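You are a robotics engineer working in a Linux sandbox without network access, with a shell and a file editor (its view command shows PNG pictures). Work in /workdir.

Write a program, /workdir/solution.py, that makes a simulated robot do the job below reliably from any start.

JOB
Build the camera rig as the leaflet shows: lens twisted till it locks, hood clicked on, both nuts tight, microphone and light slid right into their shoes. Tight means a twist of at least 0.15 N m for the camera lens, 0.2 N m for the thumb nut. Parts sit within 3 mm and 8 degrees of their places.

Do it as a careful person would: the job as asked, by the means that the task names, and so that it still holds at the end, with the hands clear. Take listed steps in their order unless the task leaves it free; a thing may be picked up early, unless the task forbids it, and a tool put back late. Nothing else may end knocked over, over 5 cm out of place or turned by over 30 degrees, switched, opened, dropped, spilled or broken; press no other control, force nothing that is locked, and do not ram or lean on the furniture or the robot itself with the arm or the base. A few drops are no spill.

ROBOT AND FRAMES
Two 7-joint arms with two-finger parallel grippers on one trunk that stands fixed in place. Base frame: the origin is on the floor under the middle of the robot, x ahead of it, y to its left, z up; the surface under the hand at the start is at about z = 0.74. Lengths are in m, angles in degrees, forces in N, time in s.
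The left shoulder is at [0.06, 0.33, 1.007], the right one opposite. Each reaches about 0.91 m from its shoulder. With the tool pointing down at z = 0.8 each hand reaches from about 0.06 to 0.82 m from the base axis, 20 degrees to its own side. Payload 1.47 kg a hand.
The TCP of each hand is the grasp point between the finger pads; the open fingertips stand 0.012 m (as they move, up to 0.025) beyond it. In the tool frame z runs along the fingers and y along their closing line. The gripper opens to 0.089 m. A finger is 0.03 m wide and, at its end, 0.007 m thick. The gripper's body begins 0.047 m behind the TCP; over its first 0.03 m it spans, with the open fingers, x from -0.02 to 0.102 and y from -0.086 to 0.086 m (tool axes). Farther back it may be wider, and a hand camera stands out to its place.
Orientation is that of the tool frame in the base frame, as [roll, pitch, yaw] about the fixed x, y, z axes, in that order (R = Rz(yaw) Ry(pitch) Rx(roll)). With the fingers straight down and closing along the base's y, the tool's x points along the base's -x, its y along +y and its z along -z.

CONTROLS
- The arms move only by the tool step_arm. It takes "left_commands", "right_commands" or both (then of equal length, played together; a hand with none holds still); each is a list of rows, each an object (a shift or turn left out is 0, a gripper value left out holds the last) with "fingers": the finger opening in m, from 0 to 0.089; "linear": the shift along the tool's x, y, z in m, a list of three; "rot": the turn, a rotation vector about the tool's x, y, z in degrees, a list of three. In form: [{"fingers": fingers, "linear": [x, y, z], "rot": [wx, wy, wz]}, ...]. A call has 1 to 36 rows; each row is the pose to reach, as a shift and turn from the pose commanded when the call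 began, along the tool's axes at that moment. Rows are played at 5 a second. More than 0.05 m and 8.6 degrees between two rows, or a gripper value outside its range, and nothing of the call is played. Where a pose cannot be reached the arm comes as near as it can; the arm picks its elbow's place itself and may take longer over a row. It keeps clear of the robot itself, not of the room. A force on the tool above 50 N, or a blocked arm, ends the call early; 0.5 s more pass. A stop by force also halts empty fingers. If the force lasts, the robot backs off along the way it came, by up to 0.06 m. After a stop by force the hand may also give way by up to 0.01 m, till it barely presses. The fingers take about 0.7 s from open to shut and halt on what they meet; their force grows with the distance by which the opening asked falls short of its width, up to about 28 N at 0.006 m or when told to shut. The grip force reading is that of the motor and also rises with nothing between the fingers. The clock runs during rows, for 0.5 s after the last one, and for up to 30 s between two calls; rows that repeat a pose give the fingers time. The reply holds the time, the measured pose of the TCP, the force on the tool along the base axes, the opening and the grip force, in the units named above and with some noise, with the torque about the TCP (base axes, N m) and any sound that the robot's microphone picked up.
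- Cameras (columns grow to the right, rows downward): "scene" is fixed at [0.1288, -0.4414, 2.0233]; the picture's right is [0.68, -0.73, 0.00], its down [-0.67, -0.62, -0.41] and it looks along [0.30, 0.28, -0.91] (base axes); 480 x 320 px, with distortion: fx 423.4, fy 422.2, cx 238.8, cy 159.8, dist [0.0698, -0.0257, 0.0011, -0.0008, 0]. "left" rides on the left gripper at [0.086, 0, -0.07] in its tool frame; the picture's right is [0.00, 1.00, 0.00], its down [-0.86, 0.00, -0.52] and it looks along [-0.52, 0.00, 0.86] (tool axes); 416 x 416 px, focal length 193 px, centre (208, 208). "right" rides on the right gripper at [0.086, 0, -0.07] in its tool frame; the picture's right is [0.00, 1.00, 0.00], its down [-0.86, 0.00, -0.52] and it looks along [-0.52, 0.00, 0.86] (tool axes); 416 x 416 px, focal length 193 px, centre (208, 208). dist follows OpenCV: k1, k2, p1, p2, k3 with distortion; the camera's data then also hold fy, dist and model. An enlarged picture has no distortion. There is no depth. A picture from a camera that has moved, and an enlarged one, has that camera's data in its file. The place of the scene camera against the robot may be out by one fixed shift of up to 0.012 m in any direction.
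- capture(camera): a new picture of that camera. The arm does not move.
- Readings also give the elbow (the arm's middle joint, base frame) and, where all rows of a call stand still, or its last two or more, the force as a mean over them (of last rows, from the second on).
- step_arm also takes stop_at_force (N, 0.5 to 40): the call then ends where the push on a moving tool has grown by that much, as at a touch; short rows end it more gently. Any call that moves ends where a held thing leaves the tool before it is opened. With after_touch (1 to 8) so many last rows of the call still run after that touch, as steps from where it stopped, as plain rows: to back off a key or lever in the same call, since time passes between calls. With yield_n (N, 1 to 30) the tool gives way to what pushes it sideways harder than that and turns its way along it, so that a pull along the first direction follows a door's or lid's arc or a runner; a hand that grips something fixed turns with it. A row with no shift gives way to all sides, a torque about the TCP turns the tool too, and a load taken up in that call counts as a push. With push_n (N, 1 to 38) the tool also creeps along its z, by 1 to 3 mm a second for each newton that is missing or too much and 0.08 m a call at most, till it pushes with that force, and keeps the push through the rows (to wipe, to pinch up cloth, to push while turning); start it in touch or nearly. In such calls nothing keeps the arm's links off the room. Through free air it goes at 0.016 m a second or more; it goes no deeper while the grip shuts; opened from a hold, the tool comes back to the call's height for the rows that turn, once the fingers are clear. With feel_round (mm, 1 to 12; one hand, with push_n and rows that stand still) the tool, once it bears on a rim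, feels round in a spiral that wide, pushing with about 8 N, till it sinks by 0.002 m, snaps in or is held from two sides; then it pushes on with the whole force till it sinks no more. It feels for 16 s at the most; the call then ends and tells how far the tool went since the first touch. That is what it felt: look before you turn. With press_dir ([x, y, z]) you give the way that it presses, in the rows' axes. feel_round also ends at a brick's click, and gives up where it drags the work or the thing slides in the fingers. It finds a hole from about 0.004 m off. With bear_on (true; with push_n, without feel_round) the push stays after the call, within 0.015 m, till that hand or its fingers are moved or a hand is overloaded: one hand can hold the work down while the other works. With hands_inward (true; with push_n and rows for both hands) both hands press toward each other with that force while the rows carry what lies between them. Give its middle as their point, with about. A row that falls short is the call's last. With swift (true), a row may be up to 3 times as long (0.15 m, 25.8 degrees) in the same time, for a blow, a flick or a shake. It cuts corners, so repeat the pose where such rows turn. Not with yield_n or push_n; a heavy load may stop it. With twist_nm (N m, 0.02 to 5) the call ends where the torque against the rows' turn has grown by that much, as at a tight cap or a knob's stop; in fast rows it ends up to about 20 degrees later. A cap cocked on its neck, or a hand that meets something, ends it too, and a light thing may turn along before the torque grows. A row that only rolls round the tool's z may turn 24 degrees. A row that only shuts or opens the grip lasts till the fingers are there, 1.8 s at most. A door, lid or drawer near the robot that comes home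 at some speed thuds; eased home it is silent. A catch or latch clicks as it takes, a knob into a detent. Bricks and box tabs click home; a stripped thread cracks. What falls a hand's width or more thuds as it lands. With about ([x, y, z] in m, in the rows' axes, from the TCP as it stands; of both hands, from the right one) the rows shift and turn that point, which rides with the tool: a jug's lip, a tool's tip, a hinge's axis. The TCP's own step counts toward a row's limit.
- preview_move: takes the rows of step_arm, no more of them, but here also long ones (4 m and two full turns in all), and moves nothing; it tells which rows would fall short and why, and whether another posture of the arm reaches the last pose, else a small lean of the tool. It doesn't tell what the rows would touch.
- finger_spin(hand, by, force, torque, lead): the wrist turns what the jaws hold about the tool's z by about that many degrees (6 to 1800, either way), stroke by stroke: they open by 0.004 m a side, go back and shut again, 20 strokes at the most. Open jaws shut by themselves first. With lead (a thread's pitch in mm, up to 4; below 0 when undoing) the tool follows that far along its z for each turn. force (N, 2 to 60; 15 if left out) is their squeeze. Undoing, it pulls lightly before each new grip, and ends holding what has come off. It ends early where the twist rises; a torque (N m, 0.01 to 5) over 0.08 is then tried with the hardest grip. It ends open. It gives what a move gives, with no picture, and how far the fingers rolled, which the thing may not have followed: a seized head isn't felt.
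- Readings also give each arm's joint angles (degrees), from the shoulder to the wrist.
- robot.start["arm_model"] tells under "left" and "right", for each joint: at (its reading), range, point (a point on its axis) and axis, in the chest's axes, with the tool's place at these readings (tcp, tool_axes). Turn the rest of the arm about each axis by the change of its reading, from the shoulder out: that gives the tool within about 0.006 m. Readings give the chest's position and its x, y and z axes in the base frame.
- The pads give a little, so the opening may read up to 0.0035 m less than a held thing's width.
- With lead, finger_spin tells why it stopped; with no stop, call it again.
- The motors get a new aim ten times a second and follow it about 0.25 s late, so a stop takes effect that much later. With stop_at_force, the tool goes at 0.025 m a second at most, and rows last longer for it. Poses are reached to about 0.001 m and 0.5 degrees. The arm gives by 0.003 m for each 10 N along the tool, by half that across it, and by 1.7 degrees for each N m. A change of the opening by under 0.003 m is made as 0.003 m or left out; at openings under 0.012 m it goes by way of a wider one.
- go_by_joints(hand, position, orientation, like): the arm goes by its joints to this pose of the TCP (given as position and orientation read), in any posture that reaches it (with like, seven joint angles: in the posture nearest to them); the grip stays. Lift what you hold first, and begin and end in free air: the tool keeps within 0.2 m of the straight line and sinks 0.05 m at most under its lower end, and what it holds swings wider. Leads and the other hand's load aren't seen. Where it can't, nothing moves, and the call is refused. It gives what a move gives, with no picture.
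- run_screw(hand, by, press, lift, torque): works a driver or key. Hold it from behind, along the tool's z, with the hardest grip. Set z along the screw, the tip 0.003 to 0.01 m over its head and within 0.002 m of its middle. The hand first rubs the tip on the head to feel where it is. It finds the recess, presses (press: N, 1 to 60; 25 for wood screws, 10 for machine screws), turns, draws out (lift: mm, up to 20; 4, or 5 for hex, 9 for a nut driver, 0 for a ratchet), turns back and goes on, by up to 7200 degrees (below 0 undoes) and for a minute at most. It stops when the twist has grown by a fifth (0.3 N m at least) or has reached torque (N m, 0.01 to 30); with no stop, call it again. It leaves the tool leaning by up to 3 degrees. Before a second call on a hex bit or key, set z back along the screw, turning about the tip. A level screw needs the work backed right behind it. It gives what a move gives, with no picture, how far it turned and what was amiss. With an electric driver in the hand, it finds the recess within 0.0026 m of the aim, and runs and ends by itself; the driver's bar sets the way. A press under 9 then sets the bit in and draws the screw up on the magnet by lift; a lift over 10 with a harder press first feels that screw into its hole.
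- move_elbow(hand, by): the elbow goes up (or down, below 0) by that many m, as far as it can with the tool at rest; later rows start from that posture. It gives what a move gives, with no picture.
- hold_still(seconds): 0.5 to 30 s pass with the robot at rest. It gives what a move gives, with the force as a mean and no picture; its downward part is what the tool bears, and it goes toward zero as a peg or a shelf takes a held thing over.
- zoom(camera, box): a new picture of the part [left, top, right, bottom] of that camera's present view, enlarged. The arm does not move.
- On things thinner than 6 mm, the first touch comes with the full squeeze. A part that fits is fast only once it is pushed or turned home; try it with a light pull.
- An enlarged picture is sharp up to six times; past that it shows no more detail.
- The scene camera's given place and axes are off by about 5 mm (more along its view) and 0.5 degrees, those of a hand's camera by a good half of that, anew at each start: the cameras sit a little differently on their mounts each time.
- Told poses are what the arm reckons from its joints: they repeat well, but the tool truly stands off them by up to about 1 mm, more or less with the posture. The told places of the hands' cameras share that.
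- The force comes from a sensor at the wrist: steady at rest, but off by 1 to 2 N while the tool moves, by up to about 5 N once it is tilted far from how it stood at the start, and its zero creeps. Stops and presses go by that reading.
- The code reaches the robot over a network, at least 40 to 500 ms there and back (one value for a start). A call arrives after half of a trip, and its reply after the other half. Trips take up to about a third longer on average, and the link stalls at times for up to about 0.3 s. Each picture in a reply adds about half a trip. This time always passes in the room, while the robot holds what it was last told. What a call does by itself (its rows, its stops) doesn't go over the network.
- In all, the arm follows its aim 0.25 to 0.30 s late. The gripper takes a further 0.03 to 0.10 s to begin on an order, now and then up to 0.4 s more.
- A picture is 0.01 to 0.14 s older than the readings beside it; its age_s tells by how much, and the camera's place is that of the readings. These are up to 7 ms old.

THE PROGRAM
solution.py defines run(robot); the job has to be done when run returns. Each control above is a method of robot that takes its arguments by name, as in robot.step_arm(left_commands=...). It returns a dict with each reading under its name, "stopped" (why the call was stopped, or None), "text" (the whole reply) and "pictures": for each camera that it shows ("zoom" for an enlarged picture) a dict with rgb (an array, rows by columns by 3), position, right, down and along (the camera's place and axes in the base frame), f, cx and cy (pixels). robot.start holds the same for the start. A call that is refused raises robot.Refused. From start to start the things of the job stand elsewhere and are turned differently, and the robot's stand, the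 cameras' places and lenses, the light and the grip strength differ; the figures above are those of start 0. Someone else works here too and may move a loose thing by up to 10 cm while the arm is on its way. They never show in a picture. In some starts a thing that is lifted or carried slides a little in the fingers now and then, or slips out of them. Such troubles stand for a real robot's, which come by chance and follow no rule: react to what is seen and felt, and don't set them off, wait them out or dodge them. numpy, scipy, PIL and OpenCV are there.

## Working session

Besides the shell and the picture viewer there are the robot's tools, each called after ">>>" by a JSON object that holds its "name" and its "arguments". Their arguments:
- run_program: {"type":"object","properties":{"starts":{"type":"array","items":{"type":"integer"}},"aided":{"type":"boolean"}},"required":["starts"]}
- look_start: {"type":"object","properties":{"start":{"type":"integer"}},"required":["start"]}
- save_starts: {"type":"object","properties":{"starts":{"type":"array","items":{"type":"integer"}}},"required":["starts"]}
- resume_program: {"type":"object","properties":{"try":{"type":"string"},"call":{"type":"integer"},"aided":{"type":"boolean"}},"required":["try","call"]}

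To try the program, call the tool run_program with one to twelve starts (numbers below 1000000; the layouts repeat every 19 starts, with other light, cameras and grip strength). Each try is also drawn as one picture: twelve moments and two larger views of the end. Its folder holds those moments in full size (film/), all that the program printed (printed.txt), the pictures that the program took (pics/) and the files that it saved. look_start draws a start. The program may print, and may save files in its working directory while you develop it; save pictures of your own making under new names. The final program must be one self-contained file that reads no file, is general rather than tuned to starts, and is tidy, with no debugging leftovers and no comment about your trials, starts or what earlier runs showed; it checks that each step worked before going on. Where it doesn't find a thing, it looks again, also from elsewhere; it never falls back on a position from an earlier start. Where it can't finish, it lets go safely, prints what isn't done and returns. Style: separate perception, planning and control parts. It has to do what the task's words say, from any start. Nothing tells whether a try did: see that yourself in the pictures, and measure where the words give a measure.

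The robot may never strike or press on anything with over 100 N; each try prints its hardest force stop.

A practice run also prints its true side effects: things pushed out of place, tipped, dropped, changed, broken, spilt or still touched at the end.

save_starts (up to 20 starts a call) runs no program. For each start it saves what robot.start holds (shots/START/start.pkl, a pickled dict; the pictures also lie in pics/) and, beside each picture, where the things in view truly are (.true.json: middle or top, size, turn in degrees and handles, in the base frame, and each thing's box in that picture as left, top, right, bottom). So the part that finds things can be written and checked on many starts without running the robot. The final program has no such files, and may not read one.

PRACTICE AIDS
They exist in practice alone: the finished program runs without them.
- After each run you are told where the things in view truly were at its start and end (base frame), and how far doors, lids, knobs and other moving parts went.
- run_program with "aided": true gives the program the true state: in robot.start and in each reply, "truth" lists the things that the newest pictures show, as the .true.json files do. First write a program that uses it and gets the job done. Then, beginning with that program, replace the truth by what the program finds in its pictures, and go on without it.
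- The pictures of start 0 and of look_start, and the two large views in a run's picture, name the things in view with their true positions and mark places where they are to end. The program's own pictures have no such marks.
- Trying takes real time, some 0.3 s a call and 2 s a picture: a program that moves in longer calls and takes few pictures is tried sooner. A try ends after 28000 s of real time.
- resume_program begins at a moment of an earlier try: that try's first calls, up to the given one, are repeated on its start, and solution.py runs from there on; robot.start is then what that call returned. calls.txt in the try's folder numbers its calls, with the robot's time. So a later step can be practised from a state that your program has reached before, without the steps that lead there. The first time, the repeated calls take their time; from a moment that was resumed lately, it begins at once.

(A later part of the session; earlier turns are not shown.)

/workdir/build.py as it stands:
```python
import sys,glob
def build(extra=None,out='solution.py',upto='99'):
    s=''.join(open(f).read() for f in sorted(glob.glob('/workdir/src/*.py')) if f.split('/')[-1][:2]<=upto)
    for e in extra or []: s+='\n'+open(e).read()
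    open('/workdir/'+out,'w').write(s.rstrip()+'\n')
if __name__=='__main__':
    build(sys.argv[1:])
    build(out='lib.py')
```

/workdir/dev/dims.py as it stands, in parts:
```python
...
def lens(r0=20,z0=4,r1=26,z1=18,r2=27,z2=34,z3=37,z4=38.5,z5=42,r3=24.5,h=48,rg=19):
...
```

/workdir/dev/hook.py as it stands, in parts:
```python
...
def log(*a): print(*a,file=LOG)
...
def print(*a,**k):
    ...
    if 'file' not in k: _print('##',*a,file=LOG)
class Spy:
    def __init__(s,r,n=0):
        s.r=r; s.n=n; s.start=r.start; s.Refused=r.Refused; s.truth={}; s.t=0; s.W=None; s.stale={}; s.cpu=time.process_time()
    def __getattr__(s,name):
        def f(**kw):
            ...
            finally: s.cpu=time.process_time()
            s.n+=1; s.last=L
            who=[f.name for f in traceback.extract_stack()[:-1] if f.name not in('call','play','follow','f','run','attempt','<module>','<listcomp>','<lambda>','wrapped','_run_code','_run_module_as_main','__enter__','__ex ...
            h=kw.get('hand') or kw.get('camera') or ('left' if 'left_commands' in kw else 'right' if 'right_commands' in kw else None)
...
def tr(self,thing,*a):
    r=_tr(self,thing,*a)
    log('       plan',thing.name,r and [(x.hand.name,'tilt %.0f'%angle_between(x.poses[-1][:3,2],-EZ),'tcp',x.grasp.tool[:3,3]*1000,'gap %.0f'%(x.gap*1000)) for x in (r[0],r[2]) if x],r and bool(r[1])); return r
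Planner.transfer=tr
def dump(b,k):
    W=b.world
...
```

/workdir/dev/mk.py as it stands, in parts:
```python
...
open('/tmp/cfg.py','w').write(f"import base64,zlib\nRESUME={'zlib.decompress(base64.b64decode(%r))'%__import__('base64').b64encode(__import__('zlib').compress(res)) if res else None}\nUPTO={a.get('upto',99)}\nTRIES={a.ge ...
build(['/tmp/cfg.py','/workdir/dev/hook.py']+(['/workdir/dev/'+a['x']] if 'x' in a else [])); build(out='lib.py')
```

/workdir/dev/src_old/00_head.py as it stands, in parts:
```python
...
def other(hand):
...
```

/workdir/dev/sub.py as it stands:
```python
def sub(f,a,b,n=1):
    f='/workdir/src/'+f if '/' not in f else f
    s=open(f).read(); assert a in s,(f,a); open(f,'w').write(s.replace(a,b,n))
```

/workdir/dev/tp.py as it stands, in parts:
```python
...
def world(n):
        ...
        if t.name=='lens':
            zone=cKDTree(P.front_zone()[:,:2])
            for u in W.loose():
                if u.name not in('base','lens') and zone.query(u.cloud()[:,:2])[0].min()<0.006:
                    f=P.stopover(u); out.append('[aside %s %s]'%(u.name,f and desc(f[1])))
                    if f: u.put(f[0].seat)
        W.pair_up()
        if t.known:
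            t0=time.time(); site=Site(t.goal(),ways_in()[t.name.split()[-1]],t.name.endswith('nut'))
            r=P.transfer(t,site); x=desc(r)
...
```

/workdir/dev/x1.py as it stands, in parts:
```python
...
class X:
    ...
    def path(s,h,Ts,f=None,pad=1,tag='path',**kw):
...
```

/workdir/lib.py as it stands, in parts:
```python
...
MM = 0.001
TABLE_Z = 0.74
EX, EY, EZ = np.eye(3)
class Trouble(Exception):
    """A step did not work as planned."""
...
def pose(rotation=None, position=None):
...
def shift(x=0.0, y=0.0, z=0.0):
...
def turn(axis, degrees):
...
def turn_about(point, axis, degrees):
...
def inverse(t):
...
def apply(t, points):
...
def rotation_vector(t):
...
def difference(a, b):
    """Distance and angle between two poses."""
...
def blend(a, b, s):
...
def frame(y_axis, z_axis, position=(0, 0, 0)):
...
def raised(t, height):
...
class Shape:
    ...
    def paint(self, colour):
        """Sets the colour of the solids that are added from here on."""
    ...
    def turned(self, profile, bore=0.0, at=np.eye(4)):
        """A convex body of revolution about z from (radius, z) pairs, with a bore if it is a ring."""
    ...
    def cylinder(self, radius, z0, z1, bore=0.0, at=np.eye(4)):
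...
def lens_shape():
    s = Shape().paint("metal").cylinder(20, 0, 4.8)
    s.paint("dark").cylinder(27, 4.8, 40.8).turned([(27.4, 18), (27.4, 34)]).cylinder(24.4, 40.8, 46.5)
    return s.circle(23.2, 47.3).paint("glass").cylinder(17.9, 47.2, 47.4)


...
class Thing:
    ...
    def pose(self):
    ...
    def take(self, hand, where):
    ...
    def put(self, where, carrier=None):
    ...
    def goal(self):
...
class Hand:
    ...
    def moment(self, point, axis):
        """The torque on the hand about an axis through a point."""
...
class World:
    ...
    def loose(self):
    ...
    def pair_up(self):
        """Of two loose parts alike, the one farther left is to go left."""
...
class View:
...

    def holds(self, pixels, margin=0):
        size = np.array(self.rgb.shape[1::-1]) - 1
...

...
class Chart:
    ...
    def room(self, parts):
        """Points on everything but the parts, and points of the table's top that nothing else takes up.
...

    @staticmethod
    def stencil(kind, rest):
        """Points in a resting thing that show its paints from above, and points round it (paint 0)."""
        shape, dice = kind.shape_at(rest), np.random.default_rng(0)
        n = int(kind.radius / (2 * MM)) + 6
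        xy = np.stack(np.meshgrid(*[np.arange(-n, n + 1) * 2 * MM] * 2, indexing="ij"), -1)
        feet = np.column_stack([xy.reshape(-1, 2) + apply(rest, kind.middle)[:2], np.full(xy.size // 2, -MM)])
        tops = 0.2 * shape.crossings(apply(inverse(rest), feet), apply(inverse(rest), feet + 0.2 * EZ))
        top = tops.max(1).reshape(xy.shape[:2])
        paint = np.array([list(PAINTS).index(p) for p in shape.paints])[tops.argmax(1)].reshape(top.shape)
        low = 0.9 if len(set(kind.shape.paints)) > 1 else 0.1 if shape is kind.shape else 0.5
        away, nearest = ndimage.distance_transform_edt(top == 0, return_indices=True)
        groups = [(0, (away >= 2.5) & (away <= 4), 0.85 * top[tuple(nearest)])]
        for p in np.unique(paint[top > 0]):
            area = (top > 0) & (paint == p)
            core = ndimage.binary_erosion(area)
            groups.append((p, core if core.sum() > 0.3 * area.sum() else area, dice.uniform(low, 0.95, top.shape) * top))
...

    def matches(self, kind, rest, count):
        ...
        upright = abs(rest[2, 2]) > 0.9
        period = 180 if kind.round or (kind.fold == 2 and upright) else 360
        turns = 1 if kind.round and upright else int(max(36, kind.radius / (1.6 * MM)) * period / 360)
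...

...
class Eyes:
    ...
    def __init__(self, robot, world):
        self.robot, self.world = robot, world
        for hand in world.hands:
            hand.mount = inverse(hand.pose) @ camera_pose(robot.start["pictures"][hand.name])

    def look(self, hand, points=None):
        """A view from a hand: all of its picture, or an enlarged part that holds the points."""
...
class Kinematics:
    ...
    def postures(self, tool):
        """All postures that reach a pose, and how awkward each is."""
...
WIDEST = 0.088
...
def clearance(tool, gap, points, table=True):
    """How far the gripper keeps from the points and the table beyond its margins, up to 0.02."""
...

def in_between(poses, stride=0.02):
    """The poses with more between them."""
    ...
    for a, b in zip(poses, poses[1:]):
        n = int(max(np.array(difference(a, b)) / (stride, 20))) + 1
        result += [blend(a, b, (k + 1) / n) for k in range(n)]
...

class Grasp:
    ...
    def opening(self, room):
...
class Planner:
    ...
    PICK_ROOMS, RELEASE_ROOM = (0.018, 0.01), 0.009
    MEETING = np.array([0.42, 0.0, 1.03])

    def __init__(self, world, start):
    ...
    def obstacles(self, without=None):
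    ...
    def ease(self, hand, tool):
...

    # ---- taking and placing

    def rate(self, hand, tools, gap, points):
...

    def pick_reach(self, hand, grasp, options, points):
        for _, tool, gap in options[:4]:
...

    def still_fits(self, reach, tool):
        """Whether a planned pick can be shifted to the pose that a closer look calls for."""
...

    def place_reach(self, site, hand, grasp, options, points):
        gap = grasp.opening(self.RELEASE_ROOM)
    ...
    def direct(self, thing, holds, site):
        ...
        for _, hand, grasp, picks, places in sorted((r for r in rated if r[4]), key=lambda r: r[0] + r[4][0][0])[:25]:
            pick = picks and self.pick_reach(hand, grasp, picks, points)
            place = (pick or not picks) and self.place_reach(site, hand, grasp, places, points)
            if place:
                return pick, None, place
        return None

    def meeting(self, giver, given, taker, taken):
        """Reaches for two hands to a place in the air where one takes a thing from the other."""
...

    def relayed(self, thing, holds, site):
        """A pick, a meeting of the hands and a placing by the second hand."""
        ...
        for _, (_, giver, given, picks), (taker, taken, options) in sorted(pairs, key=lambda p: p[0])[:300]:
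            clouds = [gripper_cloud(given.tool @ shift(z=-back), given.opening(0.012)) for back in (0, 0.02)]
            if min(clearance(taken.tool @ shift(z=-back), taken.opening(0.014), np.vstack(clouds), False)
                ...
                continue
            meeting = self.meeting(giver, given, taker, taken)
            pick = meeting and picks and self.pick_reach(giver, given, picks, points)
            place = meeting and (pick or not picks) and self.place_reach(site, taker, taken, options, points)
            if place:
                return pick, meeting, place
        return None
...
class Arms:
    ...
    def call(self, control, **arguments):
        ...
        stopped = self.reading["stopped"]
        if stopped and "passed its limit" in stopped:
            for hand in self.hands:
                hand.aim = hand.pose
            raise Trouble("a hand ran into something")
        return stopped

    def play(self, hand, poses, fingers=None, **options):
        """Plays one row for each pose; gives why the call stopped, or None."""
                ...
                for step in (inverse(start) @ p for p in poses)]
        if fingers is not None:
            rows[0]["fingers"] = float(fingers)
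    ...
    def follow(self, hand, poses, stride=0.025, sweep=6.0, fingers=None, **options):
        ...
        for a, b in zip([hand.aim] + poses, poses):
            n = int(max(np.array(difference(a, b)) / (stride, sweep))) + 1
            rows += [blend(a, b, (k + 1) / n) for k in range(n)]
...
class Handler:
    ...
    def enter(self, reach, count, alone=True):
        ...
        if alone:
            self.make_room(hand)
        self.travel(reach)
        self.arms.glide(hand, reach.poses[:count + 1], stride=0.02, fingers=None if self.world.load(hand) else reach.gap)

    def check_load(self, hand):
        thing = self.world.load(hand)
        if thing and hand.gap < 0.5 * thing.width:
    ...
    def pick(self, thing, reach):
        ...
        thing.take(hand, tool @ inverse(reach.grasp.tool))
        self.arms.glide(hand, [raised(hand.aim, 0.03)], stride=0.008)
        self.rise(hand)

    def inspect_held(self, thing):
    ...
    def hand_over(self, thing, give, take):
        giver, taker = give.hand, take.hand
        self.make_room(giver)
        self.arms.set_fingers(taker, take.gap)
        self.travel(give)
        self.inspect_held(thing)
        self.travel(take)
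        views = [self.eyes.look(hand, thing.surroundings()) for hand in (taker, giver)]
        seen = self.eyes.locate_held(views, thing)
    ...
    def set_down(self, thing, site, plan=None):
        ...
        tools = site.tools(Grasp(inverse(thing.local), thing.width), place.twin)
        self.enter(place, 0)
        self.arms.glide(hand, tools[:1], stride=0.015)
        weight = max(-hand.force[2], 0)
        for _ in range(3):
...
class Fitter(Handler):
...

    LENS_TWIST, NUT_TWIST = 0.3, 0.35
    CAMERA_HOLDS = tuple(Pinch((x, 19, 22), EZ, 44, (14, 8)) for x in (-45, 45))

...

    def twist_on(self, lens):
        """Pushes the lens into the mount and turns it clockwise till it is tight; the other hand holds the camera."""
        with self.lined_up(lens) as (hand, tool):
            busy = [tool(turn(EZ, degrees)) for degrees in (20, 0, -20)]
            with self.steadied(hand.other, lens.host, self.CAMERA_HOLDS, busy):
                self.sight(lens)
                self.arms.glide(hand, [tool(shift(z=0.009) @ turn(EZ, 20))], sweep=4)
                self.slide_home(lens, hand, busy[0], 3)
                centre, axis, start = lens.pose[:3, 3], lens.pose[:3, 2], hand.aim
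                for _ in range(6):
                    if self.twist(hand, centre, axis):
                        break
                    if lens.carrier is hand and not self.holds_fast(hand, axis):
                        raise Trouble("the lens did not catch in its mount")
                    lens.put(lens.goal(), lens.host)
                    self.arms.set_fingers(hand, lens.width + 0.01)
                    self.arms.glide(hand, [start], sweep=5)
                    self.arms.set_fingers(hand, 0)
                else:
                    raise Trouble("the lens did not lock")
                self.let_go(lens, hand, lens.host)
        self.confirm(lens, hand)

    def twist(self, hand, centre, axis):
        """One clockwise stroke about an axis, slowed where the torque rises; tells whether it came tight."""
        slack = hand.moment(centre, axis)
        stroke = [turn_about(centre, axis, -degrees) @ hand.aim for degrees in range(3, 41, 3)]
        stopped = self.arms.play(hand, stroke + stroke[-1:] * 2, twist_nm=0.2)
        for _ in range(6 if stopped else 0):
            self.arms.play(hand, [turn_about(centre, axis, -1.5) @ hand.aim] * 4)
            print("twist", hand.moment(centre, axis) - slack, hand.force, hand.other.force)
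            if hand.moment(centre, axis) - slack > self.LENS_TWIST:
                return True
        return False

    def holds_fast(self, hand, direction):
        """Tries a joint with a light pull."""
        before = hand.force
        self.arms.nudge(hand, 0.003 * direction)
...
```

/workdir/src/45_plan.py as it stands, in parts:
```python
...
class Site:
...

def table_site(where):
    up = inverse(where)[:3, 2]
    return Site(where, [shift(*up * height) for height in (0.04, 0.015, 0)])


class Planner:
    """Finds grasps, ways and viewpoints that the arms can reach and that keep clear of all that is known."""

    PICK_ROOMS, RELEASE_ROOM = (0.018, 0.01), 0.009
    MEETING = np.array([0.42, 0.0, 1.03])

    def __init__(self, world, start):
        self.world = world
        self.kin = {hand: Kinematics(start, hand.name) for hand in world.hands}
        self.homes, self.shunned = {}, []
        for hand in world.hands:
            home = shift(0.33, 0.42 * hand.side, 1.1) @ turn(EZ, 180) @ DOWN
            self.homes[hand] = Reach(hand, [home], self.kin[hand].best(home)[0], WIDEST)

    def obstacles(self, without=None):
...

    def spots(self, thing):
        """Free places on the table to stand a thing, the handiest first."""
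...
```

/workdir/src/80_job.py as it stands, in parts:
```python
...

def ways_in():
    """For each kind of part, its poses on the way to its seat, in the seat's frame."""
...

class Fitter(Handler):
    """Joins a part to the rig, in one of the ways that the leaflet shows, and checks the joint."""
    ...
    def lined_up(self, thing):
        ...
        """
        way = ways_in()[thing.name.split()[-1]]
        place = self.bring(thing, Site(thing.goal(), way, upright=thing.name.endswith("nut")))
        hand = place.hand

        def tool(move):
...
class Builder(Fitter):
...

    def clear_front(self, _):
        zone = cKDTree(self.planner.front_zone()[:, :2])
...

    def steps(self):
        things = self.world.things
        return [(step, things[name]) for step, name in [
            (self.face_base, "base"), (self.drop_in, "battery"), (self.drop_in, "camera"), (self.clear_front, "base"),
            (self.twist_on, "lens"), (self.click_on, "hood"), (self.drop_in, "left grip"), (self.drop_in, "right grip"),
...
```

>>> {"name": "resume_program", "arguments": {"try": "035_start3", "call": 160, "aided": true}}

```text
start 3: the program ran to its end; ended at 265 s after 7 calls; force stops 0; side effects: none; picture: runs/036_start3/film.png
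truly, at the start (base frame, m): rig base middle [0.633, -0.102, 0.793], turned -89.0 degrees; video camera middle [0.433, -0.026, 0.765], turned -86.0 degrees; battery pack middle [0.358, -0.105, 0.765], turned 98.0 degrees; top bar middle [0.746, -0.085, 0.762], turned -92.0 degrees; wooden grip middle [0.52, -0.055, 0.777], turned -128.0 degrees; wooden grip middle [0.518, -0.166, 0.777], turned -87.0 degrees; shotgun microphone middle [0.42, 0.099, 0.758], turned -31.0 degrees; video light middle [0.533, -0.321, 0.77], turned -65.0 degrees; amber filter middle [0.667, -0.344, 0.774], turned -114.0 degrees; camera lens middle [0.439, -0.146, 0.764], turned -6.0 degrees; lens hood middle [0.418, -0.27, 0.751], turned 27.0 degrees; thumb nut middle [0.56, 0.088, 0.747], turned -96.0 degrees; thumb nut middle [0.505, 0.146, 0.747], turned 156.0 degrees; large sail middle [0.455, -0.458, 0.784], turned -90.0 degrees; filter block middle [0.666, -0.344, 0.749], turned -114.0 degrees; large sail middle [0.455, -0.513, 0.784], turned -90.0 degrees
truly, at the end (base frame, m): rig base middle [0.633, -0.102, 0.793], turned -89.0 degrees; video camera middle [0.612, -0.102, 0.787], turned -89.0 degrees; battery pack middle [0.665, -0.102, 0.778], turned 91.0 degrees; top bar middle [0.746, -0.085, 0.762], turned -92.0 degrees; wooden grip middle [0.43, -0.048, 0.777], turned -127.0 degrees; wooden grip middle [0.489, 0.015, 0.777], turned 3.0 degrees; shotgun microphone middle [0.42, 0.099, 0.758], turned -31.0 degrees; video light middle [0.533, -0.321, 0.77], turned -65.0 degrees; amber filter middle [0.667, -0.344, 0.774], turned -114.0 degrees; camera lens middle [0.439, -0.146, 0.764], turned -6.0 degrees; lens hood middle [0.418, -0.27, 0.751], turned 27.0 degrees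; thumb nut middle [0.56, 0.088, 0.747], turned -96.0 degrees; thumb nut middle [0.505, 0.146, 0.747], turned 156.0 degrees; large sail middle [0.455, -0.458, 0.784], turned -90.0 degrees; large sail middle [0.455, -0.513, 0.784], turned -90.0 degrees; large sail middle [0.455, -0.568, 0.784], turned -90.0 degrees
['stopped', 'text', 'every row is in reach', 'truth', 'pictures'] every row is in reach None 0.10963630676269531
['stopped', 'text', 'left hand would fall short', 'truth', 'pictures'] left hand would fall short: row 2 (row 2: the arm is stretched; short by 0.286 m and 0.0 degrees; no clear posture reaches the last pose from here) None 0.4700920581817627
['stopped', 'text', 'left hand would fall short', 'truth', 'pictures'] left hand would fall short: row 4, 5 (row 4: joint 7 at its end (1 is at the shoulder); short by 0.001 m and 27.0 degrees; another posture of the arm reaches the last pose) None 0.9843645095825195
[-0.01 -0.06 -0.01] [-0.47  0.04 -0.38]
[-0.02 -0.07 -0.01] [-0.47  0.03 -0.38]
[-0.01 -0.06  0.  ] [-0.5   0.05 -0.36]
t: 264.6
left_position: [0.489, 0.0148, 1.0005]
left_orientation: [179.9, 0.4, 59.9]
left_force: [-0.5, 0.1, -0.4]
left_mean force: [-0.5, 0.05, -0.36]
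left_ft_torque: [-0.01, -0.06, 0.0]
left_finger_gap: 0.0407
left_gripper_force: 0.0
left_joint angles: [15.3, 11.7, 23.1, 98.1, -4.4, 71.1, 99.3]
left_elbow: [0.1571, 0.2818, 1.284]
right_position: [0.3298, -0.4201, 1.1003]
right_orientation: [179.9, 0.2, 0.0]
right_force: [0.2, 0.3, -0.5]
right_mean force: [0.09, 0.29, -0.53]
right_ft_torque: [-0.05, 0.01, -0.02]
right_finger_gap: 0.0536
right_gripper_force: 0.1
right_joint angles: [-0.6, -38.0, -11.6, 127.3, -7.2, 90.3, -9.8]
right_elbow: [-0.0801, -0.3389, 1.2691]
left joints allow a turn about the tool's z of: [310.0, -80.0]
chest position: [-0.0001, -0.0001, 1.0071]
chest axes: [[1.0, 0.0, 0.0], [0.0, 1.0, 0.0], [0.0, 0.0, 1.0]]
real 6 cpu 1
```

```bash
cd /workdir; python3 - <<'E'
import sys,re; sys.path.insert(0,'dev')
from sub import sub
def between(f,a,b,new):
    f='/workdir/src/'+f; s=open(f).read(); i=s.index(a); j=s.index(b,i) if b else len(s); open(f,'w').write(s[:i]+new+s[j:])
open('dev/sub.py','a').write('''def between(f,a,b,new):
    f='/workdir/src/'+f; s=open(f).read(); i=s.index(a); j=s.index(b,i) if b else len(s); open(f,'w').write(s[:i]+new+s[j:])
''')
sub('15_things.py','''.turned([(27.4, 18), (27.4, 34)]).cylinder(24.4, 40.8, 46.5)
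''','''.turned([(27.4, 17.3), (27.4, 32.3)]).cylinder(24.4, 40.8, 46.5)
    s.paint("red").cylinder(27.1, 35.6, 37.6)
''')
sub('34_find.py','period = 180 if kind.round or (kind.fold == 2 and upright) else 360','period = 180 if kind.fold == 2 and upright else 360')
# planner
sub('45_plan.py','''    # ---- taking and placing
''','''    def load_room(self, thing, where, tree):
        """How far a thing at a pose keeps from the table and from the points of a tree."""
        cloud = apply(where, thing.kind.cloud[::4])
        return min(tree.query(cloud, distance_upper_bound=0.05)[0].min(), cloud[:, 2].min() - TABLE_Z + 0.005)

    def low_ways(self, hand, target):
        """Straight ways that take a laden hand to a pose just over the things, turning it one way or the other."""
        load, points, start = self.world.load(hand), self.obstacles(), hand.aim
        tree = cKDTree(points)

        def is_free(tool):
            from_ends = min(np.linalg.norm((tool - end)[:2, 3]) for end in (start, target))
            return (self.load_room(load, tool @ load.local, tree) > min(0.006 + 0.6 * from_ends, 0.025)
                    and clearance(tool, hand.gap, points) > min(0.4 * from_ends - 0.001, 0.012))

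        for detour in (0, 180) if difference(start, target)[1] > 100 else (0,):
            for lifts in sorted(itertools.product(np.arange(0, 0.15, 0.02), repeat=2), key=sum):
                a, b = raised(start, lifts[0]), raised(target, lifts[1])
                middle = blend(a, b, 0.5)
                way = [a, turn_about(middle[:3, 3], EZ, detour) @ middle, b, target]
                if all(map(is_free, in_between(way, 0.012, 6)[1:])):
                    yield way
                    break

    # ---- taking and placing
''')
sub('45_plan.py','def in_between(poses, stride=0.02):','def in_between(poses, stride=0.02, sweep=20):')
sub('45_plan.py','(stride, 20)))','(stride, sweep)))')
between('45_plan.py','    def pick_reach(','    def still_fits','''    def pick_reach(self, hand, grasp, options, points, onward):
        """A way to one of the picks; those are liked from which the hand turns little to its onward pose."""
        for _, tool, gap in sorted(options, key=lambda o: o[0] + difference(o[1], onward)[1] / 90)[:4]:
            reach = self.reach(hand, [tool @ shift(z=-0.085), tool], gap, points)
            if reach and self.reach(hand, [raised(tool, 0.09), tool], grasp.opening(0.003), points):
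                reach.grasp = grasp
                return reach
        return None

''')
between('45_plan.py','    def place_reach(','    def holds(','''    def place_reach(self, site, hand, grasp, options, points, coming=None):
        """A way to one of the placings; those are liked to which the hand turns little from a pose it comes from."""
        gap = grasp.opening(self.RELEASE_ROOM)
        if coming is not None:
            options = sorted(options, key=lambda o: o[0] + difference(site.tools(grasp, o[1])[0], coming)[1] / 90)
        for _, twin in options[:4]:
            tools = site.tools(grasp, twin)
            reach = self.reach(hand, tools, gap, points)
            if reach and self.reach(hand, [tools[-1] @ shift(z=-0.06), tools[-1]], gap, points):
                reach.grasp, reach.twin = grasp, twin
                return reach
        return None

''')
sub('45_plan.py','''            pick = picks and self.pick_reach(hand, grasp, picks, points)
            place = (pick or not picks) and self.place_reach(site, hand, grasp, places, points)
            if place:
                return pick, None, place
''','''            place = self.place_reach(site, hand, grasp, places, points, None if picks else hand.pose)
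            pick = place and picks and self.pick_reach(hand, grasp, picks, points, place.poses[1])
            if pick or place and not picks:
                return pick, None, place
''')
between('45_plan.py','    def meeting(','    def relayed(','''    def meeting(self, thing, grasps, points):
        """Reaches for both hands, with their grasps, to a place in the air where one takes a thing from the other."""
        left, right = (grasps[hand].tool for hand in self.world.hands)
        centring = inverse(frame(right[:3, 2] - left[:3, 2], left[:3, 2] + right[:3, 2], (left + right)[:3, 3] / 2))
        tree, options = cKDTree(points), []
        for lean, swing, x, z in itertools.product((0, 25, 50, -25), (0, 25, -25), (0.42, 0.48), (0.84, 0.88, 0.94, 1.03)):
            where = shift(x, 0, z) @ turn(EZ, swing) @ turn(EY, -lean) @ frame(EY, -EZ) @ centring
            if self.load_room(thing, where, tree) > 0.03 and all(
                    clearance(where @ g.tool, g.opening(0.014), points) > 0.015 for g in grasps.values()):
                options.append((sum(self.ease(hand, where @ g.tool) for hand, g in grasps.items()) + 15 * z, where))
        for _, where in sorted(options, key=lambda o: o[0])[:5]:
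            reaches = [self.reach(hand, [where @ g.tool @ shift(z=-0.12), where @ g.tool], g.opening(0.014), points)
                       for hand, g in grasps.items()]
            if all(reaches):
                a, b = reaches
                a.grasp, b.grasp = grasps.values()
                if self.apart(a.hand, self.postures(a.hand, a.poses)[-1], a.gap, self.postures(b.hand, b.poses)[-1], b.gap):
                    return reaches
        return None

''')
sub('45_plan.py','''            meeting = self.meeting(giver, given, taker, taken)
            pick = meeting and picks and self.pick_reach(giver, given, picks, points)
            place = meeting and (pick or not picks) and self.place_reach(site, taker, taken, options, points)
            if place:
''','''            place = self.place_reach(site, taker, taken, options, points)
            meeting = place and self.meeting(thing, {giver: given, taker: taken}, points)
            pick = meeting and picks and self.pick_reach(giver, given, picks, points, meeting[0].poses[-1])
            if pick or meeting and not picks:
''')
sub('45_plan.py','''    MEETING = np.array([0.42, 0.0, 1.03])
''','')
sub('45_plan.py','given.opening(0.012)) for back','given.opening(0.014)) for back')
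# arms
between('60_arms.py','    def play(','        if fingers is not None','''    @staticmethod
    def rows(hand, poses):
        return [{"linear": step[:3, 3].tolist(), "rot": rotation_vector(step).tolist()}
                for step in (inverse(hand.aim) @ p for p in poses)]

    def can_follow(self, hand, poses):
        """Whether the arm, from its present posture, reaches all along a way."""
        with contextlib.suppress(self.robot.Refused):
            reply = self.robot.preview_move(**{hand.name + "_commands": self.rows(hand, poses)})
            return "every row is in reach" in reply["text"]
        return False

    def play(self, hand, poses, fingers=None, **options):
        """Plays one row for each pose; gives why the call stopped, or None."""
        start, rows = hand.aim, self.rows(hand, poses)
''')
sub('60_arms.py','''        if stopped and "passed its limit" in stopped:
            for hand in self.hands:
                hand.aim = hand.pose
            raise Trouble("a hand ran into something")
''','''        for words, meaning in (("passed its limit", "a hand ran into something"), ("left the tool", "it slipped")):
            if words in (stopped or ""):
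                for hand in self.hands:
                    hand.aim = hand.pose
                raise Trouble(meaning)
''')
# handler
sub('70_handle.py','''    def check_load(''','''    def carry(self, reach, inward):
        """Takes a laden hand to the first of some poses: low over the things if it can, else by the reach's gate."""
        hand, self.last_reach = reach.hand, reach
        self.make_room(hand)
        ways = self.planner.low_ways(hand, inward[0])
        way = next((way for way in ways if self.arms.can_follow(hand, way + inward[1:])), None)
        if not way:
            self.travel(reach)
        self.arms.glide(hand, way or inward[:1], stride=0.02)
        self.check_load(hand)

    def check_load(''')
sub('70_handle.py','''                self.make_room(hand)
                self.travel(reach)
                views.append(self.eyes.look(hand))
''','''                self.make_room(hand)
                self.travel(reach)
                if hand.gap < WIDEST - 0.005:
                    self.arms.set_fingers(hand, WIDEST)
                views.append(self.eyes.look(hand))
''')
sub('70_handle.py','''        for hand in world.hands:
            self.arms.set_fingers(hand, WIDEST)
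''','')
sub('70_handle.py','''        self.arms.glide(hand, [raised(hand.aim, 0.03)], stride=0.008)
        self.rise(hand)
''','''        self.arms.glide(hand, [raised(hand.aim, 0.03)], stride=0.008)
        self.check_load(hand)
''')
sub('70_handle.py','''        self.make_room(giver)
        self.arms.set_fingers(taker, take.gap)
        self.travel(give)
        self.inspect_held(thing)
        self.travel(take)
''','''        self.carry(give, give.poses[-1:])
        self.inspect_held(thing)
        self.enter(take, 1, alone=False)
''')
sub('70_handle.py','''        self.enter(place, 0)
        self.arms.glide(hand, tools[:1], stride=0.015)
''','''        self.carry(place, tools)
''')
sub('80_job.py','''        self.enter(place, 0)
        self.arms.glide(hand, [tool(way[0])], stride=0.015)
''','''        self.carry(place, [tool(move) for move in way])
''')
between('80_job.py','    def twist_on(','    def holds_fast(','''    def twist_on(self, lens):
        """Pushes the lens into the mount and turns it clockwise, stroke by stroke, till it is tight."""
        with self.lined_up(lens) as (hand, tool):
            self.arms.glide(hand, [tool(shift(z=0.009) @ turn(EZ, 20))], sweep=4)
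            self.slide_home(lens, hand, tool(turn(EZ, 20)), 3)
            centre, axis, start = lens.pose[:3, 3], lens.pose[:3, 2], hand.aim
            for _ in range(6):
                if self.twist(hand, centre, axis):
                    break
                if lens.carrier is hand and not self.holds_fast(hand, axis):
                    raise Trouble("the lens did not catch in its mount")
                lens.put(lens.goal(), lens.host)
                self.arms.set_fingers(hand, lens.width + 0.01)
                self.arms.glide(hand, [start], sweep=5)
                self.arms.set_fingers(hand, 0)
            else:
                raise Trouble("the lens did not lock")
            self.let_go(lens, hand, lens.host)
        self.confirm(lens, hand)

    def twist(self, hand, centre, axis):
        """One clockwise stroke about an axis, slow where the torque rises; tells whether it came tight."""
        def turn_by(degrees):
            self.arms.play(hand, [turn_about(centre, axis, -degrees) @ hand.aim] * 4)
            print("twist", degrees, hand.moment(centre, axis), hand.force)
            return hand.moment(centre, axis)

        slack = turn_by(0)
        stroke = [turn_about(centre, axis, -degrees) @ hand.aim for degrees in range(2, 41, 2)]
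        if not self.arms.play(hand, stroke + stroke[-1:] * 2, twist_nm=0.15):
            return False
        tight = any(turn_by(1.5) - slack > self.LENS_TWIST for _ in range(8))
        for _ in range(8):
            if turn_by(-1.5) - slack < 0.12:
                break
        return tight

''')
sub('80_job.py','LENS_TWIST, NUT_TWIST = 0.3, 0.35','LENS_TWIST, NUT_TWIST = 0.28, 0.35')
sub('/workdir/dev/hook.py',"            s.n+=1; s.last=L\n","            if name=='preview_move':\n                log('       preview',L['text'][:150]); s.n+=PV; return L\n            s.n+=1; s.last=L\n")
sub('/workdir/dev/hook.py',"class Spy:","PV=1\nclass Spy:")
E
cat runs/036_start3/calls.txt | tail -12; python3 build.py; python3 - <<'E'
import sys; sys.path.insert(0,'/workdir')
from build import build; build(out='lib.py')
E
sed -i 's/CAMERA_HOLDS/Fitter.CAMERA_HOLDS/' dev/tp.py; cd dev; (python3 tp.py 0 1 2 3 4 5 6 7 8 9 & python3 tp.py 10 11 12 13 14 15 16 17 18; wait)
```

```text
156 251.6 s step_arm
157 254.7 s step_arm
158 255.7 s step_arm
159 257.7 s step_arm
160 257.8 s zoom
161 260.4 s step_arm
162 260.4 s preview_move
163 260.5 s preview_move
164 260.5 s preview_move
165 261.9 s step_arm
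166 263.3 s step_arm
167 264.6 s step_arm
0 cal5,5 st6,6|batt r0>r0|came r0>l15|lens l45>l48|hood r30>r64 hold15|grip r15>r15|grip r15>r15|bar r0>r0|nut r0>r0|nut r0>r0|micr r0>r0|ligh r0>r0|filt r0>r0 17s
10 cal5,5 st6,6|batt r0>r0|came r0>l15|lens l45>l48|hood r30>r60 hold15|grip l15>l15|grip r15>r15|bar l30>l30|nut r0>r0|nut r0>r0|micr r0>r0|ligh l15>l15|filt r0>r0 18s
1 cal5,5 st6,6|batt r0>r0|came r0>l15|lens l45>l48|hood l30>l64 hold15|grip r15>r15|grip r15>r15|bar r15>r15|nut r0>r0|nut r0>r0|micr r0>r0|ligh r0>r0|filt r0>r0 18s
11 cal5,5 st6,6|batt r15>r15|came l0>r15|[aside right grip l15>l15]|lens r45>r63|hood l30>l64 hold15|grip r15>r15|grip r15>r15|bar r30>r30|nut via(l0>l0)|nut r0>r0|micr r15>r15|ligh r0>r0|filt r0>r0 24s
2 cal5,5 st6,6|base l0>l0|batt l0>l0|came r0>l15|lens l45>l63|hood l30>l64 hold15|grip l15>l15|grip r15>r15|bar r15>r15|nut l0>l0|nut l0>l0|micr r0>r0|ligh r0>r0|filt r0>r0 18s
12 cal5,5 st6,6|batt r0>r0|came r0>l15|lens l45>l63|hood l30>l64 hold15|grip r15>r15|grip r15>r15|bar l0>l0|nut l0>l0|nut l0>l0|micr r0>r0|ligh l0>l0|filt r0>r0 16s
3 cal5,5 st6,6|batt r0>r0|came l0>r15|[aside left grip l0>l0]|[aside right grip l0>l0]|lens l60>l36|hood l30>l64 hold15|grip r15>r15|grip r15>r15|bar r15>r15|nut r0>r0|nut r0>r0|micr r0>r0|ligh r0>r0|filt r0>r0 25s
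13 cal5,5 st6,6|batt r15>r15|came r0>l15|lens l45>l48|hood l30>l64 hold15|grip l15>l15|grip r15>r15|bar r21>r21|nut l0>l0|nut via(None)(7s)|micr r0>r0|ligh r15>r15|filt r0>r0 24s
4 cal5,5 st6,6|batt r0>r0|came r0>l15|lens l45>l48|hood l15>l75 hold15|grip r15>r15|grip r15>r15|bar r15>r15|nut r0>r0|nut r0>r0|micr r0>r0|ligh r0>r0|filt r0>r0 17s
14 cal5,5 st6,6|batt r15>r15|came l0>r15|[aside hood l0>l0]|lens l60>l36|hood l30>l64 hold15|grip l15>l15|grip r15>r15|bar r15>r15|nut r0>r0|nut via(None)(7s)|micr r0>r0|ligh r0>r0|filt r0>r0 28s
5 cal5,5 st6,6|batt r30>r30|came l0>r15|[aside left grip l0>l0]|[aside right grip r0>r0]|lens l60>l36|hood l30>l64 hold15|grip r15>r15|grip r15>r15|bar r21>r21|nut l0>l0|nut r0>r0|micr r15>r15|ligh r0>r0|filt r0>r0 23s
15 cal5,5 st6,6|batt r0>r0|came r0>l15|lens l60>l36|hood l30>l64 hold15|grip r15>r15|grip r15>r15|bar r15>r15|nut l0>l0|nut r0>r0|micr r0>r0|ligh r0>r0|filt r0>r0 18s
16 cal5,5 st6,6|base r0>r0|batt r0>r0|came l0>r15|[aside right nut l0>l0]|lens l60>l36|hood l30>l64 hold15|grip r15>r15|grip r15>r15|bar r0>r0|nut r0>r0|nut r0>r0|micr r0>r0|ligh r0>r0|filt r0>r0 21s
6 cal5,5 st6,6|batt r15>r15|came r0>l15|[aside right grip l0>l0]|lens l60>l56|hood via(r30>r60)(14s)|grip l15>l15|grip r15>r15|bar r31>r31|nut l0>l0|nut r0>r0|micr r15>r15|ligh r0>r0|filt r0>r0 32s
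17 cal5,5 st6,6|batt r0>r0|came r0>l15|lens l45>l48|hood l30>l64 hold15|grip l15>l15|grip r15>r15|bar r15>r15|nut r0>r0|nut r0>r0|micr r0>r0|ligh r15>r15|filt r0>r0 16s
7 cal5,5 st6,6|batt r0>r0|came r0>l15|lens l60>l36|hood l30>l64 hold15|grip r15>r15|grip r15>r15|bar r30>r30|nut r0>r0|nut r0>r0|micr r0>r0|ligh r0>r0|filt r0>r0 17s
18 cal5,5 st6,6|batt r15>r15|came r0>l15|[aside hood l0>l0]|lens r60>r36|hood l30>l64 hold15|grip l15>l15|grip r15>r15|bar l31>l31|nut l0>l0|nut r0>r0|micr r0>r0|ligh r0>r0|filt r15>r15 20s
8 cal5,5 st6,6|batt r0>r0|came r0>l15|lens l45>l48|hood r30>r60 hold15|grip r15>r15|grip r15>r15|bar r15>r15|nut r0>r0|nut r0>r0|micr r0>r0|ligh r15>r15|filt r0>r0 19s
9 cal5,5 st6,6|base r0>r0|batt r15>r15|came l0>r15|lens l45>l48|hood l15>l75 hold15|grip r15>r15|grip r15>r15|bar r0>r0|nut r0>r0|nut r0>r0|micr r0>r0|ligh r0>r0|filt r0>r0 20s
```

```bash
cd /workdir; python3 - <<'E'
import sys,re; sys.path.insert(0,'dev')
from sub import sub,between
between('45_plan.py','def table_site(','class Planner','''def table_site(where):
    up = inverse(where)[:3, 2]
    return Site(where, [shift(*up * height) for height in (0.04, 0.015, 0)])


def rig_site(thing):
    """A part's place on the rig, with the way in."""
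    def along(axis, *distances):
        return [shift(*axis * d * MM) for d in distances]

    shoe = [shift(0, -0.0235, 0.03), shift(0, -0.0235, 0.005), shift(0, -0.0235, 0), np.eye(4)]
    ways = {"battery": along(EZ, 45, 13, 0), "camera": along(EY, 45, 13, 0),
            "lens": along(EZ, 28, 9) + [turn(EZ, 20), turn(EZ, -20)], "hood": along(EZ, 28, 10, 0),
            "grip": along(EZ, 125, 99, 0), "bar": along(EZ, 50, 25, 0), "nut": along(EZ, 40, 15, 0),
            "microphone": shoe, "light": shoe, "filter": [shift(0, -0.003, 0.07), shift(0, -0.003, 0.047), np.eye(4)]}
    return Site(thing.goal(), ways[thing.name.split()[-1]], upright=thing.name.endswith("nut"))


''')
between('80_job.py','def ways_in():','class Fitter','')
sub('80_job.py','''        way = ways_in()[thing.name.split()[-1]]
        place = self.bring(thing, Site(thing.goal(), way, upright=thing.name.endswith("nut")))
        hand = place.hand
''','''        site = rig_site(thing)
        place = self.bring(thing, site)
        hand, way = place.hand, site.way
''')
sub('45_plan.py','''    def spots(self, thing):''','''    def in_the_way(self):
        """The loose parts that stand where the lens and the hood need room."""
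        zone = cKDTree(self.front_zone()[:, :2])
        return [thing for thing in self.world.loose()
                if thing.name not in ("base", "lens") and zone.query(thing.cloud()[:, :2])[0].min() < 0.006]

    def hemmed_in(self):
        """The loose parts that could not be taken to their places once the parts before them are on the rig."""
        parts = {thing: thing.local for thing in self.world.loose() if thing.host}
        hemmed = []
        for thing in parts:
            if not self.transfer(thing, rig_site(thing)):
                hemmed.append(thing)
            thing.put(thing.goal(), thing.host)
        for thing, where in parts.items():
            thing.put(where)
        return hemmed

    def spots(self, thing):''')
between('80_job.py','    def clear_front(','    def steps(','''    def make_way(self, _):
        """Sets aside the parts that would hinder the work, or that the growing rig would hem in."""
        for listing in (self.planner.in_the_way, self.planner.hemmed_in):
            for thing in listing():
                with contextlib.suppress(Trouble):
                    self.attempt(self.set_aside, thing)

''')
sub('80_job.py','self.clear_front','self.make_way')
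sub('/workdir/dev/tp.py','''            zone=cKDTree(P.front_zone()[:,:2])
            for u in W.loose():
                if u.name not in('base','lens') and zone.query(u.cloud()[:,:2])[0].min()<0.006:
''','''            for li in (P.in_the_way,P.hemmed_in):
                for u in li():
''')
sub('/workdir/dev/tp.py',"Site(t.goal(),ways_in()[t.name.split()[-1]],t.name.endswith('nut'))","rig_site(t)")
sub('/workdir/dev/tp.py',"if f: u.put(f[0].seat)","if f: u.put(f[0].seat); W.pair_up()")
sub('/workdir/dev/hook.py',"    log('       plan'","    if sys._getframe(1).f_code.co_name=='bring': log('       plan'")
sub('/workdir/dev/hook.py',"def dump(b,k):","""_lw=Planner.low_ways
def lw(self,hand,target):
    n=0
    for w in _lw(self,hand,target):
        n+=1; log('       low way',[round(p[2,3]*1000) for p in [hand.aim]+w],'turn %.0f'%difference(hand.aim,target)[1]); yield w
    log('       NO LOW WAY after',n)
Planner.low_ways=lw
def dump(b,k):""")
E
python3 dev/mk.py; cd dev; (python3 tp.py 6 11 & python3 tp.py 13 14; wait)
```

```text
13 cal5,5 st6,6|batt r15>r15|came r0>l15|[aside right nut l0>l0]|lens l45>l48|hood l30>l64 hold15|grip l15>l15|grip r15>r15|bar r21>r21|nut l0>l0|nut r0>r0|micr r0>r0|ligh r15>r15|filt r0>r0 38s
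6 cal5,5 st6,6|batt r15>r15|came r0>l15|[aside right grip l0>l0]|[aside hood r0>r0]|lens l60>l56|hood via(r30>r60)(15s)|grip l15>l15|grip r15>r15|bar r31>r31|nut l0>l0|nut r0>r0|micr r15>r15|ligh r0>r0|filt r0>r0 59s
14 cal5,5 st6,6|batt r15>r15|came l0>r15|[aside hood l0>l0]|[aside right nut r0>r0]|lens l60>l36|hood l30>l64 hold15|grip l15>l15|grip r15>r15|bar r15>r15|nut r0>r0|nut r0>r0|micr r0>r0|ligh r0>r0|filt r0>r0 42s
11 cal5,5 st6,6|batt r15>r15|came l0>r15|[aside right grip l15>l15]|[aside left nut l0>l0]|lens r45>r63|hood l30>l64 hold15|grip r15>r15|grip r15>r15|bar r30>r30|nut r0>r0|nut r0>r0|micr r15>r15|ligh r0>r0|filt r0>r0 44s
```

```bash
cd /workdir; python3 - <<'E'
import sys,re; sys.path.insert(0,'dev')
from sub import sub,between
sub('45_plan.py',"if not self.transfer(thing, rig_site(thing)):","if not self.transfer(thing, rig_site(thing)) and not self.stopover(thing, rig_site(thing)):")
E
python3 dev/mk.py tries=4
```

```text
(no output)
```

>>> {"name": "run_program", "arguments": {"starts": [1,2,5,7,8,13], "aided": true}}

```text
start 1: the simulator could not run this start; take another

start 2: the simulator could not run this start; take another

start 5: the simulator could not run this start; take another

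start 7: the simulator could not run this start; take another

start 8: the simulator could not run this start; take another

start 13: the program ran to its end; ended at 802 s after 426 calls; force stops 0; side effects: rig lens is still touched; rig filter is still touched; picture: runs/037_start13/film.png
truly, at the start (base frame, m): rig base middle [0.668, -0.11, 0.793], turned -90.0 degrees; video camera middle [0.442, -0.019, 0.765], turned -91.0 degrees; battery pack middle [0.766, -0.238, 0.765], turned 104.0 degrees; top bar middle [0.791, -0.048, 0.762], turned -87.0 degrees; wooden grip middle [0.714, 0.129, 0.777], turned 78.0 degrees; wooden grip middle [0.566, 0.019, 0.777], turned -65.0 degrees; shotgun microphone middle [0.488, 0.081, 0.758], turned -75.0 degrees; video light middle [0.561, -0.282, 0.77], turned -52.0 degrees; amber filter middle [0.726, -0.358, 0.774], turned -79.0 degrees; camera lens middle [0.532, -0.12, 0.764], turned 50.0 degrees; lens hood middle [0.438, -0.212, 0.751], turned 11.0 degrees; thumb nut middle [0.656, 0.057, 0.747], turned -2.0 degrees; thumb nut middle [0.597, 0.134, 0.747], turned 96.0 degrees; large sail middle [0.505, -0.458, 0.784], turned -90.0 degrees; large sail middle [0.505, -0.513, 0.784], turned -90.0 degrees
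truly, at the end (base frame, m): rig base middle [0.676, -0.108, 0.793], turned -89.0 degrees; video camera middle [0.666, -0.097, 0.786], turned -105.0 degrees; battery pack middle [0.741, -0.105, 0.763], turned -89.0 degrees; top bar middle [0.791, -0.048, 0.762], turned -87.0 degrees; wooden grip middle [0.408, 0.012, 0.777], turned 77.0 degrees; wooden grip middle [0.566, 0.019, 0.777], turned -65.0 degrees; shotgun microphone middle [0.455, 0.112, 0.758], turned -90.0 degrees; video light middle [0.51, -0.238, 0.77], turned -90.0 degrees; amber filter middle [0.639, -0.164, 0.962], turned -60.0 degrees; camera lens middle [0.587, -0.107, 0.988], turned -90.0 degrees; lens hood middle [0.422, -0.162, 0.751], turned 11.0 degrees; thumb nut middle [0.656, 0.057, 0.747], turned -2.0 degrees; thumb nut middle [0.468, 0.058, 0.747], turned 94.0 degrees; filter block middle [0.726, -0.358, 0.749], turned -79.0 degrees; bar rest middle [0.791, -0.048, 0.747], turned -87.0 degrees; rig leaflet middle [0.949, -0.125, 0.873], turned -89.0 degrees
lost []
lens: the left hand did not get to its pose (it fell short)
lens: the left hand did not get to its pose (it fell short)
lens: the left hand did not get to its pose (it fell short)
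bar: there is no place to set the bar down
bar: there is no place to set the bar down
bar: there is no place to set the bar down
bar: there is no place to set the bar down
filter: the fingers did not close on the filter as expected
filter: the fingers did not close on the filter as expected
filter: the fingers did not close on the filter as expected
filter: the fingers did not close on the filter as expected
lens: the lens did not go into its place
lens: the lens did not go into its place
lens: the lens did not go into its place
lens: the base does not show where it was
GAVE UP the lens could not be dealt with
real 2435 cpu 638
```

```bash
cd /workdir; ls runs | tail -8; for s in 1 2 5; do tail -5 runs/037_start$s/log.txt 2>/dev/null | cut -c1-200; done; grep -n "STATE\|##\|cpu[0-9][0-9]\|STALE" runs/037_start13/log.txt | cut -c1-150; free -m; uptime
```

```text
035_start6
036_start3
037_start1
037_start13
037_start2
037_start5
037_start7
037_start8
116 t232 confirm>views_of>look zoom    
117 t232 confirm>views_of>look zoom    
       locate_rig base moved 0.1 mm 0.2 deg [0.77] err[0.5 0.3 1.5]
       misplacement camera moved 0.1 mm 0.1 deg [np.float64(0.75), np.float64(0.6), np.float64(0.3)] err[1.  0.4 0.7]
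STATE 3 call 117
164 t289 confirm>views_of>look zoom    
165 t289 confirm>views_of>look zoom    
       locate_rig base moved 0.3 mm 0.1 deg [0.81] err[0.2 0.2 0.7]
       misplacement camera moved 0.1 mm 0.1 deg [np.float64(0.78), np.float64(0.4), np.float64(0.6)] err[-0.2 -0.  -0.1]
STATE 3 call 165
170 t355 set_aside>set_down>touch  {'stop_at_force': np.float64(3.52)}  r [521.1   5.5 795.1] F[-0.3 -0.5  0.1] g30.4 stopped in row 13 (right hand): changed by as much as was asked 
171 t356 set_down>let_go>set_fingers    r [521.1   5.5 795. ] F[-0.54 -0.57  0.09] g39.6  
172 t358 let_go>back_off>glide    r [521.    5.5 854.9] F[-0.8 -0.5 -0.4] g39.6  
173 t358 set_aside>set_down>look zoom    
       locate right grip moved 1.2 mm 0.0 deg [0.86] err[-0.2 -0.7 -0.9]
61:## lost []
62:STATE 0 call 47
63:STATE 1 call 47
101:STATE 2 call 73
159:STATE 3 call 116
160:117 t231 cpu540.0 travel>rise>glide    r [ 545.4 -226.   999.9] F[-0.1  0.4 -1.1] g87.6  
164:## lens: the left hand did not get to its pose (it fell short)
169:## lens: the left hand did not get to its pose (it fell short)
174:## lens: the left hand did not get to its pose (it fell short)
252:       STALE right grip in hand [0.64 1.36 9.46] tilt 0
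262:## bar: there is no place to set the bar down
266:## bar: there is no place to set the bar down
267:## bar: there is no place to set the bar down
268:## bar: there is no place to set the bar down
269:198 t393 cpu15.2 park>travel>swing go_by_joints   r [ 329.8 -420.5 1100. ] F[0.6 0.5 0.2] g50.7  
380:## filter: the fingers did not close on the filter as expected
399:## filter: the fingers did not close on the filter as expected
418:## filter: the fingers did not close on the filter as expected
437:## filter: the fingers did not close on the filter as expected
440:STATE 4 call 330
454:       STALE right nut  [ 28.22 -44.05   0.4 ] tilt 0
486:## lens: the lens did not go into its place
491:       STALE battery  [-6.99 -1.54 -0.2 ] tilt 0
492:       STALE camera  [-6.98 -1.4  -0.16] tilt 90
507:       STALE filter in hand [-0.1   2.07  3.11] tilt 30
520:## lens: the lens did not go into its place
553:## lens: the lens did not go into its place
560:       STALE battery  [-29.67  -1.82  15.79] tilt 125
561:       STALE camera  [-7.68 -9.77  1.74] tilt 9
562:       STALE filter in hand [  2.08  -3.38 -12.72] tilt 85
572:       STALE filter in hand [-2.92  6.41  3.31] tilt 47
575:## lens: the base does not show where it was
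578:## GAVE UP the lens could not be dealt with
579:## real 2435 cpu 638
               total        used        free      shared  buff/cache   available
Mem:            3984         340        3571          13         300        3644
Swap:              0           0           0
 20:33:04 up  4:14,  0 users,  load average: 0.34, 1.58, 3.44
```

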